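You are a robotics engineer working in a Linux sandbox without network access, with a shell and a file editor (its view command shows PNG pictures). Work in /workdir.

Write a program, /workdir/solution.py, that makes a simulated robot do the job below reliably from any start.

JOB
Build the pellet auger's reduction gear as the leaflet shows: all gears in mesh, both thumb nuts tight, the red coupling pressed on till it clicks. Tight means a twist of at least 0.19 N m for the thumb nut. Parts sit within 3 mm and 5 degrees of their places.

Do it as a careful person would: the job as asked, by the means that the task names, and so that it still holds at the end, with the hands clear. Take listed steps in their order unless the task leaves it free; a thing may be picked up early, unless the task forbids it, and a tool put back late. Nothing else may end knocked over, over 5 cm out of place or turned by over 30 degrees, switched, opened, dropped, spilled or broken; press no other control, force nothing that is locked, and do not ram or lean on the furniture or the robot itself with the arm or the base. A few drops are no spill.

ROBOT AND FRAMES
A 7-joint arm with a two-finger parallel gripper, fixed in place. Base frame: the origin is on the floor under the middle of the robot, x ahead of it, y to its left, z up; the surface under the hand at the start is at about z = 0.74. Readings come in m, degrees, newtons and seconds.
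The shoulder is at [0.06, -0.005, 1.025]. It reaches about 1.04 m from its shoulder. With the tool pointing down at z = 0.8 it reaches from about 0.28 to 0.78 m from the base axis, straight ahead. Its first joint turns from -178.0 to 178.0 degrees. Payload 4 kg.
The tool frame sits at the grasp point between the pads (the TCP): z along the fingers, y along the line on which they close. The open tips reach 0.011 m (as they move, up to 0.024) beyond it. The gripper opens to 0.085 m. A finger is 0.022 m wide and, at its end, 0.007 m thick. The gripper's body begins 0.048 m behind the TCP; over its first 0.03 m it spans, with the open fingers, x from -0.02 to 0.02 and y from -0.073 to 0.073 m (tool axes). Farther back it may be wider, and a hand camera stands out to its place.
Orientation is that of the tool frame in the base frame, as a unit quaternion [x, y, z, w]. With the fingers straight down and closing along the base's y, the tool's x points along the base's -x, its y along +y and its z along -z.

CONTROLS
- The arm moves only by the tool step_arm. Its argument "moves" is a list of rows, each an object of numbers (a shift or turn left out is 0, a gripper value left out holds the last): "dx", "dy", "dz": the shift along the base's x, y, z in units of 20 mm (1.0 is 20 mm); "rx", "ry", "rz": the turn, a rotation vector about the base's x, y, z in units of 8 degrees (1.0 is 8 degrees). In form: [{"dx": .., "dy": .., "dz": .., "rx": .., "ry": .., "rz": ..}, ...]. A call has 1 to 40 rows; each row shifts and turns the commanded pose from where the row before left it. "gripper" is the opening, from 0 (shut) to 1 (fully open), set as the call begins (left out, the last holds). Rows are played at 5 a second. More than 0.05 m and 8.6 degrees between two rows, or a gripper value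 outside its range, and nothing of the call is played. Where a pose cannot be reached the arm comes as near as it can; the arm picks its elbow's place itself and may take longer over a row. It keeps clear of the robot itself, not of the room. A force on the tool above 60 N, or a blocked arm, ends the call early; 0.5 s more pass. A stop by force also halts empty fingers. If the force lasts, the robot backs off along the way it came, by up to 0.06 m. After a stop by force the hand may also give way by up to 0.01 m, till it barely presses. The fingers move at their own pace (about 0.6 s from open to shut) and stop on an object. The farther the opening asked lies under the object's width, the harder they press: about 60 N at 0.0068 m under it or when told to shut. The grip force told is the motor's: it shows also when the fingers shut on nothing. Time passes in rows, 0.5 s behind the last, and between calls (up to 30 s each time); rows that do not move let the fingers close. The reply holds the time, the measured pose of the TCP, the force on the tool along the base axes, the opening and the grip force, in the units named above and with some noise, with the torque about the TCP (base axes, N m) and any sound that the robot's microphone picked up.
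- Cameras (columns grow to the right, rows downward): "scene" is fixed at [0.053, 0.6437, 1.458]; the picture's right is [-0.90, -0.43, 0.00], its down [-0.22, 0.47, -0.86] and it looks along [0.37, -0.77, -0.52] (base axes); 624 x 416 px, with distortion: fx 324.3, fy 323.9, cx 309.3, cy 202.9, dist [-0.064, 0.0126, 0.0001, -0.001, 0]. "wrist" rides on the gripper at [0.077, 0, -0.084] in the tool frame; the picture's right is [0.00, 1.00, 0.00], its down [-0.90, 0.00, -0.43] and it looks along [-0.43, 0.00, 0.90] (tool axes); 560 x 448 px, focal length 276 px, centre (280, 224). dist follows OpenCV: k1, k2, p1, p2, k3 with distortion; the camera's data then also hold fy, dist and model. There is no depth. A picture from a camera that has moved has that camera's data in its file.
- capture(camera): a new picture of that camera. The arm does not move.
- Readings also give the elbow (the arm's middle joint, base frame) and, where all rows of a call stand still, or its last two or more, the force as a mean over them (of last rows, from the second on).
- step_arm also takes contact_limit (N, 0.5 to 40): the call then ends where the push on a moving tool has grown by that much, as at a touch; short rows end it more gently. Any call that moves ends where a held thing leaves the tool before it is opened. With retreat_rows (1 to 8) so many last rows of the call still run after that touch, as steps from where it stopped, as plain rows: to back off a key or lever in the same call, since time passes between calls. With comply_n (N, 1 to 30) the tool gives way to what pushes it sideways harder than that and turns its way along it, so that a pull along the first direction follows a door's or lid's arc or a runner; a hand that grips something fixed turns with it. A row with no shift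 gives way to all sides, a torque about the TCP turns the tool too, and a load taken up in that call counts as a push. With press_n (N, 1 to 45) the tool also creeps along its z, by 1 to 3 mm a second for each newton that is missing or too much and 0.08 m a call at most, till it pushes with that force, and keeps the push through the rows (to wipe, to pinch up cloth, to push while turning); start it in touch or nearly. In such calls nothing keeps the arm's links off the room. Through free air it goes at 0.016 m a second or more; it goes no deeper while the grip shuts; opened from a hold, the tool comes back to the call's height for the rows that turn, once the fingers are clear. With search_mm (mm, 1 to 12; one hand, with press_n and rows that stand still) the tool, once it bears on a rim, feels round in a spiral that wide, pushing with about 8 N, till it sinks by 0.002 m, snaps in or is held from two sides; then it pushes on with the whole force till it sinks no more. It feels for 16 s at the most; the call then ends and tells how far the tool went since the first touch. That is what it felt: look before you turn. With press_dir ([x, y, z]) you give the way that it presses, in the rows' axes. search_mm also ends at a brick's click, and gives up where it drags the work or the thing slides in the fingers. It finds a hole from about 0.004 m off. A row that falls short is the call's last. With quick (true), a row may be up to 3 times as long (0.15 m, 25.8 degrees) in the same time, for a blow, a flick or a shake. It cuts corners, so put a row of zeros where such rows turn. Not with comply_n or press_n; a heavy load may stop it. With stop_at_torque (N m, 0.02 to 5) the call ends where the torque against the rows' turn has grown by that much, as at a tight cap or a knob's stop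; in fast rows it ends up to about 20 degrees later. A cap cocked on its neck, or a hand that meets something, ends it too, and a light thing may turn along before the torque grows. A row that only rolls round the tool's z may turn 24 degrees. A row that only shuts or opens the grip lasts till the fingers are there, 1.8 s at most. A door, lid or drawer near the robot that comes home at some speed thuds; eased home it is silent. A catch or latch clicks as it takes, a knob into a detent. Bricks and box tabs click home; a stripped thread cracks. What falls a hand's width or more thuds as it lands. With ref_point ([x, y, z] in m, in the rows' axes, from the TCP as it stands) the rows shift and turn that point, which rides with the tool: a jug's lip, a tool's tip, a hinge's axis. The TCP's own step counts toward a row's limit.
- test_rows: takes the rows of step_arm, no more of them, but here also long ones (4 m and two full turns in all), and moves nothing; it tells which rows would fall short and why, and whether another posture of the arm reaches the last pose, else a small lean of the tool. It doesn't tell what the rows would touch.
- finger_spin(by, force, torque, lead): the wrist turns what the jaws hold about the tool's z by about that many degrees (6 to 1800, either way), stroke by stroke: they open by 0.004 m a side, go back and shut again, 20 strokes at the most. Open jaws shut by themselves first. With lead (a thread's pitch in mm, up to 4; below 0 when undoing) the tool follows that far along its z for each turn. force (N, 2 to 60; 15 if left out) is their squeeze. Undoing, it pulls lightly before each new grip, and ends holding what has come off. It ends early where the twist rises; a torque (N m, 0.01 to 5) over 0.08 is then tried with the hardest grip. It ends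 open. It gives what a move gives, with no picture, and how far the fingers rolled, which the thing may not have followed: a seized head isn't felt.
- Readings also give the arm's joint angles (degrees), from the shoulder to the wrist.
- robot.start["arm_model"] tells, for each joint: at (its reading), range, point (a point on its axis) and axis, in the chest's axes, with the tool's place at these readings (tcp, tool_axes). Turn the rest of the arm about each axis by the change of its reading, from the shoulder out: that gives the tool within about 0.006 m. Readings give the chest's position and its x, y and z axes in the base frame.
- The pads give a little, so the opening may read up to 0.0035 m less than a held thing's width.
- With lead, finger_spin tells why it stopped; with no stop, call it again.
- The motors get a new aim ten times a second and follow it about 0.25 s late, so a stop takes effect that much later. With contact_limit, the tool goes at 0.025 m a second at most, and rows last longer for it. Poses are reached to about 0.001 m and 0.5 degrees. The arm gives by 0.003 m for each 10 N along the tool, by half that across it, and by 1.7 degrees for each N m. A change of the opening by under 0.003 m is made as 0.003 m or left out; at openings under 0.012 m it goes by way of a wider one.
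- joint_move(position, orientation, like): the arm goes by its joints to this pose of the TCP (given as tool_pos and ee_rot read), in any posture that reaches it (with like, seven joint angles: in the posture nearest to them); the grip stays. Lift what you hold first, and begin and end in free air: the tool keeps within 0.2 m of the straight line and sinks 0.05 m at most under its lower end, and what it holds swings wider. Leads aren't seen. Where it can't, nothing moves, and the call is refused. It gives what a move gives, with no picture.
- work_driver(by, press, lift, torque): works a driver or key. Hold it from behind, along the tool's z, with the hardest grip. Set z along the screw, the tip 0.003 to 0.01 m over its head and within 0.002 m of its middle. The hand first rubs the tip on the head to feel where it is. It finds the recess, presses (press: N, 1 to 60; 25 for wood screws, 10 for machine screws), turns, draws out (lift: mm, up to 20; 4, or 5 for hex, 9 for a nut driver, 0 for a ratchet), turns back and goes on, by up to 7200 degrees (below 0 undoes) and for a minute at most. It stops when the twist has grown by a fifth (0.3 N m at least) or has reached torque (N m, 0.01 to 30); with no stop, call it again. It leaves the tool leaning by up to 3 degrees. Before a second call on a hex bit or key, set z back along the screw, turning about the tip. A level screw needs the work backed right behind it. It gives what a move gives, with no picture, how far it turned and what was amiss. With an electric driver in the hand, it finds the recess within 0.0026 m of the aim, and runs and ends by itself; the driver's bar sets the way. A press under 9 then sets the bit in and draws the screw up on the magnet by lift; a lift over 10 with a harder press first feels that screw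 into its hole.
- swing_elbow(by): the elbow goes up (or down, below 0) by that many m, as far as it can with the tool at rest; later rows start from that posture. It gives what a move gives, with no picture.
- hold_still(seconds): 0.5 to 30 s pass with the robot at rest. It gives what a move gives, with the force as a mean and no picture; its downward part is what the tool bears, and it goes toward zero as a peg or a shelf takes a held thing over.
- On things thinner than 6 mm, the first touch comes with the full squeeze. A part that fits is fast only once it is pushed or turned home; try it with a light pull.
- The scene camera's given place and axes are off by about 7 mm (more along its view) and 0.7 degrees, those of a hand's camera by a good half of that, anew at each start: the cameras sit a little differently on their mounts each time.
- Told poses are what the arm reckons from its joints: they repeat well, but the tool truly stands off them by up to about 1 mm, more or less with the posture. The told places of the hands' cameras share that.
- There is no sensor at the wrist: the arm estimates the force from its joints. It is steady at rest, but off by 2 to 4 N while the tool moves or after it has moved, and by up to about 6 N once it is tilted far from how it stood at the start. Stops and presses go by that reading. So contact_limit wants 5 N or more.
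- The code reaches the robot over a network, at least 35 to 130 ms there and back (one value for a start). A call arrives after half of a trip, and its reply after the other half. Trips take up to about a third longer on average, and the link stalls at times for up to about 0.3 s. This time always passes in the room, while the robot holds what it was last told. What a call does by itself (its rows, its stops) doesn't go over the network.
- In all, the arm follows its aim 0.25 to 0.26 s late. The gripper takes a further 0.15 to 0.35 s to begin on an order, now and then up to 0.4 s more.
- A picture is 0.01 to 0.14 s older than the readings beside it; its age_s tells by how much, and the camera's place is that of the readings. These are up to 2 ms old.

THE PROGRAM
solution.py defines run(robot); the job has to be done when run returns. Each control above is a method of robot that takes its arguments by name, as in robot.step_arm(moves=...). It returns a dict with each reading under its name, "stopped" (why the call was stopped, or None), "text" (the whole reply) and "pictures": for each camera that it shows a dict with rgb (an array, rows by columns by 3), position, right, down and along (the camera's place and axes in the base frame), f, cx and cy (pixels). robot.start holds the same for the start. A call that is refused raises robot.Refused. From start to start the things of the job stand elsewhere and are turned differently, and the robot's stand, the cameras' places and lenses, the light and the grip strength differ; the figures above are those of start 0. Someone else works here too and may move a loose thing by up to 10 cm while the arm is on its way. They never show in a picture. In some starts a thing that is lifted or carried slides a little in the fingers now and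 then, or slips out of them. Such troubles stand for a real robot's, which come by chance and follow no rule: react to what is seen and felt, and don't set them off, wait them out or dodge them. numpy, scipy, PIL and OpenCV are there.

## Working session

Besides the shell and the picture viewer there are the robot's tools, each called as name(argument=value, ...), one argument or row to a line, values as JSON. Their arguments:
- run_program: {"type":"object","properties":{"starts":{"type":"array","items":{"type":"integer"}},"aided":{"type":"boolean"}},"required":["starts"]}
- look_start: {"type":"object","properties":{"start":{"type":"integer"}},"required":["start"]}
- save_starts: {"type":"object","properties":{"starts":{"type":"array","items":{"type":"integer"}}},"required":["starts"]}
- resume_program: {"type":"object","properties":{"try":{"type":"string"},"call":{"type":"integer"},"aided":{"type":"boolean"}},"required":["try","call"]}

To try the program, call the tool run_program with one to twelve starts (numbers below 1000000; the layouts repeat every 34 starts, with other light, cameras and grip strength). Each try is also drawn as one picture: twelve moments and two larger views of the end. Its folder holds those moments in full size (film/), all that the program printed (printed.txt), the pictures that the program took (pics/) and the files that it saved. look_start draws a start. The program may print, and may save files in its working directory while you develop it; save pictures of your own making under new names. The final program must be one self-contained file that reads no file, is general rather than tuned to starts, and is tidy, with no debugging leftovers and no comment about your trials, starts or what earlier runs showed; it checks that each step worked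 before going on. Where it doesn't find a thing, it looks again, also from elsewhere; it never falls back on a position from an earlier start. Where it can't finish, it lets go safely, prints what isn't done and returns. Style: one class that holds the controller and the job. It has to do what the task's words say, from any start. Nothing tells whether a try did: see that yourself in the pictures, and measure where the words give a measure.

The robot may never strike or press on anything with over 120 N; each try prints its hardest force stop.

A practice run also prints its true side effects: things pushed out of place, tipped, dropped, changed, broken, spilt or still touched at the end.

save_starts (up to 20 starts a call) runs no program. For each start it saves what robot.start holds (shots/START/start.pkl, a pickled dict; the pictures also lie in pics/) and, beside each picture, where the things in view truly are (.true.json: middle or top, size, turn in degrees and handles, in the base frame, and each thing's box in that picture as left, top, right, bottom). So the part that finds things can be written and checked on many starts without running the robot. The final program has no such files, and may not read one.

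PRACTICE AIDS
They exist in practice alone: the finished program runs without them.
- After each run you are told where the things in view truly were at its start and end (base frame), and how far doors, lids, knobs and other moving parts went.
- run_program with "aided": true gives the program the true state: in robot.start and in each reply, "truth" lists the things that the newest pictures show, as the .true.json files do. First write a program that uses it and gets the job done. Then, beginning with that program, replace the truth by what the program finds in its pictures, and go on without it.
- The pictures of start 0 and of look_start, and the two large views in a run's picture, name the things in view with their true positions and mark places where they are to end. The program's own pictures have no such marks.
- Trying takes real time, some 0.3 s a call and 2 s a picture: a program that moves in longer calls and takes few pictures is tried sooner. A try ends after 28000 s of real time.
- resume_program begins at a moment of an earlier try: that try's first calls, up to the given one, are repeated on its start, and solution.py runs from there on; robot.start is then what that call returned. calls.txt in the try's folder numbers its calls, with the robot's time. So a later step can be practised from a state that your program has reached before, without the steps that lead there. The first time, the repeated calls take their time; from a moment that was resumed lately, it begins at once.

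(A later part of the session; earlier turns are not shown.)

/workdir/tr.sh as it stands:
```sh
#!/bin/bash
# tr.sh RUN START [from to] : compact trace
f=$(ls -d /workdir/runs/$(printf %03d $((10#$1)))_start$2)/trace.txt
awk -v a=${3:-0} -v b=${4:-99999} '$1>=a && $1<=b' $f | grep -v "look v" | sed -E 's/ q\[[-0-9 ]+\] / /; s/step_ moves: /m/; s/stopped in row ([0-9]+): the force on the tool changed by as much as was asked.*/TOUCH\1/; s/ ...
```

```bash
cd /workdir && cat src/plan.py
```

```text
# ------------------------------------------------------------------------------------------------
# Planning: where to grip a part, how to bring it to its goal, and the way there
# ------------------------------------------------------------------------------------------------

SHOULDER = np.array([0.06, -0.005, 1.025])
UPPER_ARM, FOREARM, HAND = 0.4208, 0.3143, 0.3095
DOWN = np.diag([1.0, -1.0, -1.0])
# The stretches by which each part can be gripped: from z, to z and width (mm).
GRIPS = {
    'bearing': [(0, 8, 25.6)], 'pin': [(0, 57, 8)], 'short spacer': [(0, 13, 14.8)],
    'long spacer': [(0, 41, 17.6)], 'wheel': [(44, 76, 9.7), (19.5, 44, 13.5), (9, 19.5, 58)],
    'double gear': [(14.5, 25.5, 58), (0, 14.5, 25.6)], 'pinion': [(45, 69.5, 9.7), (31, 45, 25.6)],
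    'nut': [(7, 17, 25.4)], 'coupling': [(0, 24, 24.8)], 'plate': [(0, 10, 46)],
}
# The tilts at which a part may be set down. Under 40 degrees it rights itself, a bearing always.
RESTS = {
    'bearing': (0, 15, 30, 45, 60), 'pin': (90,), 'short spacer': (0, 15, 90), 'long spacer': (0, 90),
    'wheel': (0, 50), 'double gear': (0, 15, 45, 80, 180), 'pinion': (0, 90),
    'nut': (0, 15, 55, 90, 180), 'coupling': (0, 15, 30, 90, 180), 'plate': (0,),
}
SKEWS = sorted(range(-180, 180, 10), key=abs)
ROOM = 0.010


def pose(place, axes):
    return Record(p=np.array(place, float), R=axes)


def raised(tool, by):
    return pose(tool.p + UP * by, tool.R)


def tool_for(goal, held):
    """The tool's pose that brings a part, held so in the tool's frame, to a goal."""
    axes = goal.R @ held.R.T
    return pose(goal.p - axes @ held.p, axes)


def carried(tool, held):
    return thing(held.kind, spread(tool, held.p), tool.R @ held.R)


def pointing(azimuth, tilt):
    """The tool's axes with its camera toward an azimuth, and the fingers tilted that way."""
    return turn('z', azimuth) @ turn('y', -tilt) @ DOWN


def bearing_of(point):
    """How far out a point lies from the arm's first axis, and at which azimuth."""
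    away = point - SHOULDER
    return np.hypot(*away[:2]), heading(away)


def posture(tool):
    """The elbow's bend and the wrist's three angles, with the elbow right above the arm."""
    wrist = tool.p - tool.R[:, 2] * HAND - SHOULDER
    reach = np.linalg.norm(wrist)
    bend, dip = np.degrees(np.arccos(np.clip([
        (reach ** 2 - UPPER_ARM ** 2 - FOREARM ** 2) / (2 * UPPER_ARM * FOREARM),
        (reach ** 2 - UPPER_ARM ** 2 + FOREARM ** 2) / (2 * FOREARM * reach)], -1, 1)))
    axes = (turn('z', heading(wrist)) @ turn('y', angle(wrist, UP) + dip)).T @ tool.R
    swivel = (heading(axes[:, 2]) + 90) % 180 - 90
    axes = turn('z', -swivel) @ axes
    pitch = heading(axes[[2, 0], 2])
    return bend, -swivel, pitch, -heading(turn('y', -pitch) @ -axes[:, 0])


def strain(tool):
    """How awkward a pose is for the arm; infinite if it is out of reach, or near a joint's end."""
    bend, swivel, pitch, roll = posture(tool)
    tilt = angle(tool.R[:, 2], -UP)
    if not 16 < bend < 143 - tilt / 5 or abs(pitch) > 108 or abs(roll) > 150 or tilt > 62:
        return np.inf
    folded = max(0, 35 - bend) / 25 + max(0, bend - 135 + tilt / 4) / 16
    wrist = max(0, pitch - 95) / 20 + max(0, 10 - pitch) / 40 + abs(swivel) / 90 * max(0.2, 2 - abs(pitch) / 20)
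    return folded + wrist + (roll / 150) ** 2 / 2 + tilt / 120 + (tilt / 60) ** 4


@lru_cache(None)
def hand_points(opening):
    """Points on the hand at an opening (mm); all but the fingers get a margin."""
    boxes = hand_boxes(opening * MM)
    return np.vstack([box_skin(box[:3], box[3:], 0.007) for box in boxes[:-3]]
                     + [box_skin(box[:3] - 0.005, box[3:] + 0.005, 0.012) for box in boxes[-3:]])


def hand_clash(ground, tool, width):
    """How far the hand would have to rise to open and shut round a part of that width."""
    opening = width + ROOM
    sunk = pose(spread(tool, UP * max(0, finger_reach(width) - finger_reach(opening))), tool.R)
    return clash(ground, spread(sunk, hand_points(round(opening / MM)))) + 0.001


def hold_cost(held, low, high, least):
    """How poor a hold on the stretch from low to high is; infinite under an overlap of least mm."""
    reach = finger_reach(held.width)
    if held.kind == 'plate':
        overlap = high - (reach - held.p[2]) / held.R[2, 2] / MM if abs(held.R[2, 2]) > 0.9 else 0
        return abs(held.p[0]) / 0.04 + 2 * (1 - overlap / high) if overlap > 5 else np.inf
    x, _, z = (spread(held, np.linspace(low, high, 30)[:, None] * UP * MM) - UP * reach).T / MM
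    overlap = (np.clip(-z / 3 - 0.5, 0, 1) * np.clip((11 - abs(x)) / 2, 0, 1) * (z > -36)).mean() * (high - low)
    x, y, z = spread(held, skin(held.kind)[::3]).T
    pinched = (abs(x) < 0.0125) & (z < reach + 0.001) & (abs(y) > held.width / 2 + 0.001)
    if overlap < least or pinched.any() or z.min() < -0.03:
        return np.inf
    return 2 * max(0, 1 - overlap / min(high - low - 3.5, 19))


def tip_places(kind, low, high, skew):
    """Where the finger tips may go on a stretch of a part: x and z (mm) in its frame, and a cost."""
    if kind == 'plate':
        return product((0, -12, 12, -25, 25), (2, 4), [0])
    heights = np.arange(low + 0.5, high + 4, 2 + (high - low) // 12)
    sides = (0, -5, 5) if high - low < 14 and abs(skew) <= 60 else [0]
    return [(8 * np.sin(np.radians(skew)) + side, z, abs(side) / 6) for z in heights for side in sides]


def grasps(part, skew, grounds):
    """The ways to grip a part with the fingers skew degrees off its axis: cost, tool and hold."""
    close, wide = grounds
    least = 2 if is_plumb(part) or is_level(part) else 3.8
    frame = part.R if part.kind == 'plate' else axes_along(part.R[:, 2])
    turns = product((0, 180), (0, -8, 8, -16, 16)) if part.kind == 'plate' else product(range(0, 360, 15), [0])
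    for around, roll in turns:
        seat = frame @ turn('z', around)
        axes = seat @ turn('x', roll) @ pointing(0, skew)
        effort = strain(pose(middle(part) - axes[:, 2] * 0.022, axes)) + abs(roll) / 12
        if effort == np.inf or abs(axes[2, 1]) > 0.45:
            continue
        for rank, (low, high, width) in enumerate(GRIPS[part.kind]):
            for x, z, off_middle in tip_places(part.kind, low, high, skew):
                tool = pose(part.p + seat @ [x, 0, z] * MM - axes[:, 2] * finger_reach(width * MM), axes)
                lift = max(0, hand_clash(close, tool, width * MM))
                if lift > 0.012:
                    continue
                tool = raised(tool, lift)
                held = Record(kind=part.kind, p=(part.p - tool.p) @ axes * [1, 0, 1], R=pointing(0, skew).T,
                              width=width * MM)
                cost = effort + 0.3 * rank + off_middle + hold_cost(held, low, high, least)
                if cost < np.inf:
                    lever = np.hypot(*(bulk(part) - spread(tool, UP * 0.015))[:2])
                    yield cost + 5 * lever + 0.6 * (hand_clash(wide, tool, held.width) > 0.001), tool, held


def repeat_cost(tool, tried):
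    """The cost of a pose that is much like some that were tried already."""
    return 0.7 * sum(np.linalg.norm(tool.p - other.p) < 0.02 and np.trace(tool.R @ other.R.T) > 2.8
                     for other in tried)


def plan_carry(part, goals, pick_grounds, put_grounds, most_skew, fall, tried):
    """The best grip on a part and the goal to bring it to with that grip, or None.

    Goals are poses of the part, with a cost. It may be let go up to fall above its goal.
    """
    ways = [part]
    if part.kind in REVERSIBLE:
        ways.append(thing(part.kind, local(part, 0, 0, height(part.kind) / MM), part.R @ DOWN))
    best = Record(cost=np.inf)
    for skew in [skew for skew in SKEWS if abs(skew) <= most_skew]:
        base_cost, releases, options = abs(skew) / 40, {}, None
        if base_cost >= best.cost:
            break
        grips = [(cost + repeat_cost(tool, tried), tool, held)
                 for way in ways for cost, tool, held in grasps(way, skew, pick_grounds)]
        for cost, tool, held in sorted(grips, key=FIRST):
            if options is None:
                tools = [tool_for(goal, held) for goal in goals]
                options = sorted(((goal.cost + strain(end) + repeat_cost(end, tried), goal)
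                                  for goal, end in zip(goals, tools)), key=FIRST)
            if not options or base_cost + cost + options[0][0] >= best.cost:
                break
            key = (*np.round(held.p / MM), held.width)
            if key not in releases:
                releases[key] = best_release(held, options, put_grounds, fall)
            extra, goal, lift = releases[key]
            if base_cost + cost + extra < best.cost:
                best = Record(cost=base_cost + cost + extra, tool=tool, held=held, goal=goal, lift=lift)
    return best if best.cost < np.inf else None


def best_release(held, options, grounds, fall):
    """The cost, the goal and the height over it at which the hand has room to let a part go."""
    best = (np.inf, None, 0)
    for cost, goal in options:
        if cost >= best[0]:
            break
        tool = tool_for(goal, held)
        lift = max(0, hand_clash(grounds[0], tool, held.width) - 0.001)
        if lift <= fall:
            tight = hand_clash(grounds[1], raised(tool, lift), held.width) > 0.003
            best = min(best, (cost + lift / fall + 0.4 * tight, goal, lift), key=FIRST)
    return best


def rest_goals(part, ground, inside):
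    """Poses in which a part could be set down on a free spot, inside a region."""
    step = cv2.morphologyEx(ground.floor, cv2.MORPH_GRADIENT, np.ones((3, 3))) > 0.002
    free = inside & ~step & (ground.top < ground.floor + 0.002)
    room = cv2.distanceTransform(free.astype('u1'), cv2.DIST_L2, 5) * ground.step
    places = ground.corner + np.indices(room.shape).T * ground.step
    out = np.linalg.norm(places - SHOULDER[:2], axis=2)
    worth = np.minimum(room, 0.07) - 0.04 * np.linalg.norm(places - part.p[:2], axis=2)
    worth[room < half_size(part.kind)[1] + 0.008] = -9
    tilt_now, goals = angle(part.R[:, 2], UP), []
    for middle_out in (0.38, 0.48, 0.58, 0.68) * (8 if part.kind == 'plate' else 1):
        _, best, _, (u, v) = cv2.minMaxLoc(worth, 1 * (abs(out - middle_out) < 0.05).astype('u1'))
        if best == -9:
            continue
        cv2.circle(worth, (u, v), 10, -9, -1)
        reach_cost = 2 * abs(out[v, u] - 0.5) + 20 * max(0, out[v, u] - 0.66)
        for around, tilt in product(range(0, 360, 15), {s * t for t in RESTS[part.kind] for s in (-1, 1)}):
            goal = thing(part.kind, [0, 0, 0], turn('z', around) @ turn('y', tilt))
            goal.p += np.r_[places[v, u], 0] - bulk(goal)
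            points = spread(goal, skin(part.kind)[::7])
            lift = ground.floor[v, u] - points[:, 2].min()
            if inside[cell(ground, points)].all() and clash(ground, points) < lift + 0.001:
                stays_tilted = abs(tilt) > 40 and part.kind != 'bearing'
                outward = goal.R[:2, 2] @ unit(places[v, u] - SHOULDER[:2])
                goal.p[2] += lift
                goal.cost = (abs(tilt) / 30 - 20 * best + reach_cost
                             + stays_tilted * (2 + outward + 2 * (abs(tilt) > tilt_now - 20)))
                goals.append(goal)
    return goals


def plan_drag(part, ground):
    """How the shut fingers, resting on a low part that is hemmed in, can draw it into the open.

    Gives the tool's pose, its stroke and the part's shift, or None. A part that rolls follows
    by half of the stroke, so the stroke ends before it has rolled out from under the tips.
    """
    points = spread(part, skin(part.kind)[::3])
    low, high = points[:, 2].min(), points[:, 2].max()
    if high - low > 0.03 or not (is_plumb(part) or is_level(part)):
        return None
    flat = abs(ground.top - low) < 0.004
    room = (ndimage.distance_transform_edt(flat) - ndimage.distance_transform_edt(~flat)) * ground.step
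    before, best = room[cell(ground, points)].clip(None, 0.02), Record(gain=0.0005, tool=None)
    for azimuth, ahead in product(range(0, 360, 15), np.arange(-8, 8, 2) * MM):
        way = turn('z', azimuth)[:, 0]
        place = np.r_[(middle(part) + way * ahead)[:2], high + finger_reach(0)]
        tool = min((pose(place, pointing(azimuth + spin, 0)) for spin in (0, 180)), key=strain)
        stroke = way * 2 * (0.008 - ahead)
        shift = (stroke + stroke @ part.R[:, 2] * part.R[:, 2]) / 2 if is_level(part) else stroke
        after = np.array([room[cell(ground, points + shift * share)] for share in (0.3, 0.6, 1)])
        gain = after[-1].clip(None, 0.02).mean() - before.mean()
        if gain > best.gain and after.min() > min(before.min() - MM, MM) and strain(tool) < np.inf:
            hand = spread(tool, hand_points(0))
            if max(clash(ground, hand + stroke * share) for share in (0, 0.5, 1)) < -MM:
                best = Record(gain=gain, tool=tool, stroke=stroke, shift=shift)
    return best if best.tool else None


def arc_form(tool, twist):
    """A pose as distance, azimuth, height, lean (two angles) and the roll nearest to twist."""
    out, azimuth = bearing_of(tool.p)
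    axes = turn('z', -azimuth) @ tool.R
    lean = Rotation.align_vectors(axes[:, 2], -UP)[0]
    roll = (heading(lean.inv().apply(axes[:, 0])) - twist + 180) % 360 - 180 + twist
    return np.array([out, azimuth, tool.p[2], *lean.as_rotvec(degrees=True)[:2], roll])


def route(start, twist, goal, points, ground):
    """Poses from start to goal: up, round the arm's first axis clear of the ground, and down.

    twist is how far the wrist is wound at the start; points are what moves with the tool.
    """
    _, swivel, _, roll = posture(goal)
    a, b = arc_form(start, twist), arc_form(goal, swivel + roll)
    sweep = np.radians(abs(b[1] - a[1])) * 0.6
    count = int(max(np.linalg.norm(goal.p - start.p) / 0.03, sweep / 0.03,
                    (abs(b[1] + b[5] - a[1] - a[5]) + np.linalg.norm((b - a)[3:5])) / 7.5)) + 1
    poses = []
    for share in np.linspace(0, 1, count + 1):
        out, azimuth, z, lean_x, lean_y, roll = a + (b - a) * share
        out = min(out, max(0.6, a[0] - sweep * share, b[0] - sweep * (1 - share)))
        axes = Rotation.from_rotvec([lean_x, lean_y, 0], degrees=True).as_matrix() @ pointing(roll, 0)
        poses.append(pose(SHOULDER * [1, 1, 0] + turn('z', azimuth) @ [out, 0, z], turn('z', azimuth) @ axes))
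    levels = [tool.p[2] + max(0, clash(ground, spread(tool, points)) + 0.012) for tool in poses]
    levels = ndimage.maximum_filter1d(levels, 3)
    levels = np.minimum(np.maximum.accumulate(levels), np.maximum.accumulate(levels[::-1])[::-1])
    return [raised(tool, level - tool.p[2]) for tool, level in zip(poses, levels)] + [goal]
```

```bash
cd /workdir && W=220 ./tr.sh 32 140 686 900 | head -150
```

```text
 688.1   .461 m27 p[.4746 .3365 .843] e[-.1 -.1 -.8] .6 L84.3 F[-1. 2.3 1.2] w.0148 
 688.1   check_hold 
 688.1    fit_held [v150] -> <held short spacer [-5.2 0. 29.] a40.0 m.61>
 690.1    .463 m7 p[.4312 .2949 .8942] e[-.3 0. .6] .3 L135.5 F[.4 3.4 .8] w.0148 
 692.6    .465 m9 p[.5175 .3782 .8933] e[-.2 -.1 -.3] .3 L134.6 F[-.9 .8 -.2] w.0148 
 692.6    fit_held [v150,v151,v152] -> <held short spacer [-4.8 0. 28.6] a40.0 m.60>
 692.6   check_hold -> True
 694.7   .467 m7 p[.4757 .3324 .8437] e[.1 -.4 -.1] .3 L85.0 F[-2.4 3.4 1.2] w.0148 
 694.7   check_base [v153] -> True <base [.4842 .3405 .74] t0 y-45.8 m.60>
 696.4   .469 m4, cl: 8 p[.4761 .3334 .8287] e[-.1 .6 -.1] .1 L69.8 F[-.4 2.6 2.] w.0148 
 696.4   check_base [v154] -> True <base [.4843 .3404 .74] t0 y-45.7 m.63>
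 697.6   .471 m3, cl: 8 p[.4765 .3334 .8246] e[.2 .7 -.2] .1 L65.7 F[-2.2 2.2 1.7] w.0148 
 697.6  lower 
 699.2   .472 m8, cl: 6 p[.4768 .3334 .8222] e[.4 .5 15.6] .2 L63.4 F[-.8 2.1 1.9] w.0148 TOUCH5
 716.4   .473 m8, press_n: 9, search_mm: 4 p[.4772 .3323 .8218] L63.2 F[-1.4 2.1 8.6] w.0148 the tool went since the first touch: [.0001, -.001, -.0001]
 717.7   .474 m7, cl: 6 p[.477 .3331 .8221] e[-.2 .8 15.9] .7 L63.4 F[-.5 2. 1.3] w.0148 TOUCH4
 717.7  lower -> False
 718.9  .475 m3 p[.4764 .332 .8333] e[-.6 -1.1 -.4] .7 L74.5 F[0. 2.9 -1.3] w.0148 
 718.9  line_up 
 720.5   .476 m5 p[.4759 .3325 .8441] e[-.4 -.2 .3] .2 L85.3 F[-2.2 2.6 .6] w.0148 
 720.5   check_hold 
 720.5    fit_held [v155] -> <held short spacer [-4.8 0. 28.6] a40.0 m.60>
 720.5   check_hold -> False
 720.5   check_base [v156] -> True <base [.4842 .3404 .74] t0 y-45.8 m.63>
 722.3   .479 m4, cl: 8 p[.4762 .333 .8282] e[-.1 .2 -.6] .3 L69.4 F[-.8 1.8 2.5] w.0148 
 722.3   check_base [v157] -> True <base [.4842 .3404 .74] t0 y-45.8 m.59>
 723.6   .481 m3, cl: 8 p[.4764 .3329 .8253] e[.2 .2 .5] .3 L66.5 F[-.8 3.2 2.5] w.0148 
 723.6  lower 
 725.1   .482 m8, cl: 6 p[.4767 .3331 .8219] e[.4 .3 15.8] .6 L63.3 F[-2. 3.6 2.1] w.0148 TOUCH5
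 742.3   .483 m8, press_n: 9, search_mm: 4 p[.4768 .3318 .8217] L63.0 F[-1.3 2.2 8.7] w.0148 the tool went since the first touch: [.0003, -.0014, -.0002]
 743.6   .484 m7, cl: 6 p[.4766 .3327 .8219] e[-.2 .9 15.6] .2 L63.3 F[-.1 1.3 3.] w.0148 TOUCH4
 743.6  lower -> False
 744.8  .485 m3 p[.4759 .3312 .8331] e[-.7 -1.5 -.5] 1.0 L74.2 F[-1.5 2.3 -.9] w.0148 
 744.8  line_up 
 746.3   .486 m5 p[.4762 .3333 .8437] e[-0. .6 -.1] .6 L85.0 F[-1. 1.4 -.2] w.0148 
 746.3   check_hold 
 746.3    fit_held [v158] -> <held short spacer [-4.8 0. 28.6] a40.0 m.61>
 746.3   check_hold -> False
 746.3   check_base [v159] -> True <base [.4839 .3403 .74] t0 y-45.9 m.60>
 748.1   .489 m4, cl: 8 p[.4758 .3327 .8287] e[-.1 .1 -.1] .2 L69.8 F[-2.6 2.6 2.] w.0148 
 748.1   check_base [v160] -> True <base [.484 .3404 .74] t0 y-45.8 m.55>
 749.4   .491 m3, cl: 8 p[.476 .3328 .8243] e[-0. .1 -.5] .2 L65.4 F[-.9 1.9 2.7] w.0148 
 749.4  lower 
 750.9   .492 m8, cl: 6 p[.4765 .3329 .8222] e[.5 .1 15.3] .0 L63.3 F[-.5 2.3 1.7] w.0148 TOUCH4
 768.0   .493 m8, press_n: 9, search_mm: 4 p[.4773 .3327 .8217] L63.1 F[-1.3 2.2 8.8] w.0148 the tool went since the first touch: [.0008, -.0012, -.0002]
 769.3   .494 m7, cl: 6 p[.4778 .3329 .8219] e[.5 .2 15.7] .7 L63.3 F[-.7 3.7 3.] w.0148 TOUCH4
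 769.3  lower -> False
 770.4  .495 m3 p[.476 .3325 .8329] e[-1.8 -.4 -.7] .5 L74.2 F[-.4 2.8 .1] w.0148 
 770.4  !! the short spacer does not go in
 770.4 attempt <short spacer -19.2 43> 2
 770.4  free_hand 
 771.6   .496 m3 p[.4764 .3324 .8331] F[-.6 2.5 .4] w.0148 
 773.4   .497 m6 p[.4765 .3317 .8633] e[.4 -.8 .3] .0 L104.6 F[-1.2 2. .4] w.0148 
 773.4   set_down <short spacer [.35 .336 .74] t0>
 781.2    .498 m36 p[.3558 .357 .7838] e[.1 -.4 -0.] .5 L24.8 F[-.6 .3 -.2] w.0148 
 781.2    check_hold 
 781.2     fit_held [v161] -> <held short spacer [-3.3 0. 27.4] a40.0 m.65>
 783.5     .500 m8 p[.3134 .3158 .8432] e[.7 .4 -.1] .2 L84.3 F[.5 1.1 -1.9] w.0148 
 785.8     .502 m8 p[.3986 .3989 .8467] e[-.1 -.2 0.] .1 L87.7 F[-1.1 .3 -.2] w.0148 
 785.8     fit_held [v161,v162,v163] -> <held short spacer [-4.8 0. 28.6] a40.0 m.50>
 785.8    check_hold -> True
 788.1    .504 m8 p[.3561 .3575 .7838] e[.4 .1 -0.] .1 L25.0 F[-.7 .3 .2] w.0148 
 789.1    .505 m2 p[.356 .3571 .7661] e[.3 -.3 -.7] .1 L7.3 F[-.1 .3 1.1] w.0148 
 790.3    .506 m8, cl: 5 p[.3563 .3575 .7655] e[.6 .1 14.7] .1 L6.7 F[.5 -.5 1.4] w.0148 TOUCH3
 791.8    .507 m1, g: .27 p[.3563 .3575 .7655] F[.5 -.5 .9] w.0227 
 793.1    .508 m4 p[.356 .3569 .7855] e[-.3 -.6 0.] .0 F[-1.1 -.2 -2.2] w.0227 
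 793.1   set_down -> <short spacer [.3506 .3361 .7467] t0>
 793.1  free_hand -> False
 793.1  unwind 
 795.6   .509 m8 p[.3562 .3571 .9866] e[-0. -.2 -13.4] .4 F[-1.7 1.1 -.9] w.0227 out of reach, approached as far as the arm can: row 8 (row 8: joint 6 at its end (1 is at the shoulder); short by .014 m and .0 degrees)
 796.5   .510 swing by: .3 p[.3563 .357 .9861] F[-1.7 1.1 -1.] w.0227 out of reach, approached as far as the arm can: row 1
 797.4   .511 m2 p[.3745 .381 .9909] e[-.8 .8 -.2] .4 F[-.8 -.6 .9] w.0227 
 798.2   .512 m1 p[.3752 .3807 1.0001] e[.1 .2 -0.] .1 F[-.4 -1.6 -.6] w.0227 
 802.0   .513 joint  p[.4031 .2861 1.0254] F[-.7 .4 -1.1] w.0227 
 802.0  search_near [.4728 .345 .8176]
 805.1   .514 m9, g: 1 p[.4974 .2076 .9592] e[.4 -.6 -.8] .2 F[-.2 .5 .5] w.0851 
 807.6   .516 m9, g: 1 p[.529 .3406 .9589] e[-.2 .2 -1.1] .2 F[-.7 -1.1 .9] w.0851 
 810.0   .518 m9, g: 1 p[.3938 .3301 .9596] e[.2 -.2 -.4] .3 F[-1.3 2. -0.] w.0851 
 812.5   .520 m9, g: 1 p[.4259 .462 .9595] e[.2 -.4 -.5] .3 F[-.9 .6 -.6] w.0851 
 812.5   check_base [v164,v165,v166,v167] -> True <base [.4841 .3403 .74] t0 y-45.9 m.65>
 812.5   find_parts [] -> []
 812.5  loose [<plate [.4025 .228 .74] t0 y162.7 m.57>,<double gear [.5591 .0486 .7409] t0 m.64 q1.79>,<bearing [.8327 .1472 .7527] t0 m.74 q2.40>,<bearing [.849 .2051 .7523] t0 m.75 q2.25>,<coupling [.1371 .5827 .7402] 
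 812.5  inspect <short spacer [.3506 .3361 .7467] t0>
 815.9   .522 m11, g: 1 p[.2916 .3599 .8687] e[-.3 .1 .5] .5 F[-1.6 1.2 1.] w.0851 
 818.6   .524 m10, g: 1 p[.3833 .2818 .8688] e[0. -.2 .6] .1 F[-1.9 1.4 .2] w.0851 
 818.6   find_parts [short spacer] -> [<short spacer [.3488 .3371 .7416] t3 m.64 q2.19>]
 818.6   study <short spacer [.3488 .3371 .7416] t3 m.64 q2.19>
 821.0    .526 m7, g: 1 p[.3009 .2804 .8629] e[.1 .5 -.2] .3 F[-.4 .6 .9] w.0851 
 823.2    .528 m8, g: 1 p[.3752 .3677 .8627] e[.2 -.1 -.4] .5 F[-1.7 -.5 .2] w.0851 
 823.2   study -> <short spacer [.3492 .3374 .74] t0 m.68 q2.24>
 823.2  inspect -> <short spacer [.3492 .3374 .74] t0 m.68 q2.24> cpu1.1
 823.2  plan  -> <plan c.14 skew0 tilt0 held[0. 0. 25.5] w15 lift.0 q[106. -0. 33. -5.] goal[.4708 .354 .783] gt0 q[83. -0. 51. -27.]>
 823.2  pick <short spacer [.3492 .3374 .74] t0 m.68 q2.24>
 826.6   .530 m7, g: .29 p[.3487 .3368 .7957] e[-.5 -.6 .2] .3 F[-.1 1.1 .7] w.0249 
 827.4   .532 m1 p[.3485 .3371 .7911] e[-.3 .3 -.4] .3 F[-1.6 0. 1.4] w.0249 
 829.2   .533 m6, cl: 8 p[.3487 .3371 .7657] e[-.1 .3 .2] .4 F[-1.4 .9 .5] w.0249 
 830.1   .534 m2 p[.3487 .3372 .7655] e[-.1 .4 0.] .4 F[.1 .1 0.] w.0249 
 831.3   .535 m1, g: .0 p[.3486 .337 .7654] F[-.5 .4 .3] w.0148 
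 833.0   .537 m5 p[.3485 .3372 .7854] e[-.2 .2 -.1] .0 L19.9 F[-.5 1. -.7] w.0148 
 834.1   .538 m3 p[.3485 .3367 .8105] e[-.1 -.3 .1] .1 L45.0 F[.1 .2 -.8] w.0148 
 834.1   check_hold 
 834.1    fit_held [v174] -> <held short spacer [-.2 0. 25.5] a-.0 m.75>
 834.1   check_hold -> False
 834.1  line_up 
 836.8   .540 m10 p[.4711 .3541 .8499] e[.1 0. -.6] .2 L84.4 F[-.2 -.4 1.4] w.0148 
 836.8   check_hold 
 836.8    fit_held [v175] -> <held short spacer [-.2 0. 25.5] a-.0 m.51>
 836.8   check_hold -> False
 836.8   check_base [v176] -> True <base [.4835 .3402 .74] t0 y-45.9 m.62>
 838.6   .543 m4, cl: 8 p[.4701 .3546 .8355] e[-.3 .5 0.] .2 L70.0 F[-.4 .3 1.5] w.0148 
 838.6   check_base [v177] -> True <base [.4838 .3395 .74] t0 y-46.0 m.59>
 839.9   .545 m3, cl: 8 p[.471 .3535 .8315] e[.3 .1 0.] .5 L66.0 F[-1.3 .6 .1] w.0148 
 839.9  lower 
 842.8   .546 m10, cl: 6 p[.4704 .353 .8085] e[-.4 -.4 1.6] .0 L43.0 F[-2.4 .8 1.7] w.0148 TOUCH10
 842.8  lower -> True
 844.0  .547 m1, g: .27 p[.4704 .353 .8085] F[-2.5 .8 1.4] w.0227 
 844.0  bring_home 43.01
 844.0   seen_height 
 845.9    .548 m7 p[.4708 .3534 .8632] e[.4 .4 0.] .0 F[-1.8 .1 .8] w.0227 
 847.1    .549 m1, g: .59 p[.4707 .3535 .8632] F[-1.9 .1 1.] w.0507 
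 847.1    check_base [v178] -> True <base [.4831 .34 .74] t0 y-45.9 m.61>
 847.1    find_on_axis [v178] -> <short spacer [.4697 .3534 .7832] t0 m.64 q1.42>
 847.1   seen_height -> 43.21
 847.1  bring_home -> True
 847.1 attempt <double gear 19.2 29> 0
 847.1  inspect <double gear [.5591 .0486 .7409] t0 m.64 q1.79>
 851.1   .551 m14, g: 1 p[.5328 .1059 .8688] e[-0. -.3 -.6] .2 F[-1.1 1.2 .8] w.0851 
 853.6   .553 m9, g: 1 p[.5463 -.0132 .869] e[.6 -.1 -.4] .3 F[-1.8 1.4 -.9] w.0851 
 853.6   find_parts [double gear] -> [<double gear [.5596 .0487 .7411] t0 m.62 q1.80>]
 853.6   study <double gear [.5596 .0487 .7411] t0 m.62 q1.80>
 853.6   study -> <double gear [.5596 .0487 .7401] t0 m.62 q1.80>
 853.6  inspect -> <double gear [.5596 .0487 .7401] t0 m.62 q1.80>
 853.6  plan  -> <plan c.05 skew0 tilt0 held[0. 0. 34.6] w58 lift.0 q[94. -0. 41. 1.] goal[.4965 .3262 .769] gt0 q[83. -0. 50. -38.]>
 853.6  pick <double gear [.5596 .0487 .7401] t0 m.62 q1.80>
 856.7   .555 m8, g: .8 p[.5605 .0487 .8043] e[.7 0. -.3] .3 F[-.2 1. 1.2] w.0683 
 857.6   .557 m1 p[.5593 .0488 .7999] e[.1 .2 -.7] .4 F[-.9 -.6 -.5] w.0683 
 859.3   .558 m6, cl: 8 p[.5592 .0484 .7742] e[-0. -.2 -.4] .3 F[-1.3 1.4 .2] w.0683 
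 860.3   .559 m2 p[.5594 .0489 .7743] e[.2 .3 -.3] .5 F[-1.1 1.3 .6] w.0683 
 862.0   .560 m1, g: .0 p[.5594 .0489 .7744] F[-1.1 1.4 .7] w.0577 
 863.7   .562 m5 p[.5597 .0491 .7947] e[.4 .3 .2] .0 L20.5 F[.1 -.2 -2.6] w.0577 
 864.9   .563 m3 p[.5595 .0487 .8196] e[.1 -.2 0.] .0 L45.4 F[-1. .2 -2.9] w.0577 
 864.9   check_hold 
 864.9    fit_held [v183] -> <held double gear [-.2 0. 34.2] a-.0 m.88>
 864.9   check_hold -> False
 864.9  line_up 
 868.6   .565 m15 p[.4964 .326 .8588] e[-.3 -.2 -.4] .2 L84.6 F[-1.2 -.3 -.4] w.0577 
 868.6   check_hold 
 868.6    fit_held [v184] -> <held double gear [-.2 0. 34.2] a-.0 m.80>
 868.6   check_hold -> False
 868.6   check_base [v185] -> True <base [.4828 .3407 .74] t0 y-45.7 m.61>
```

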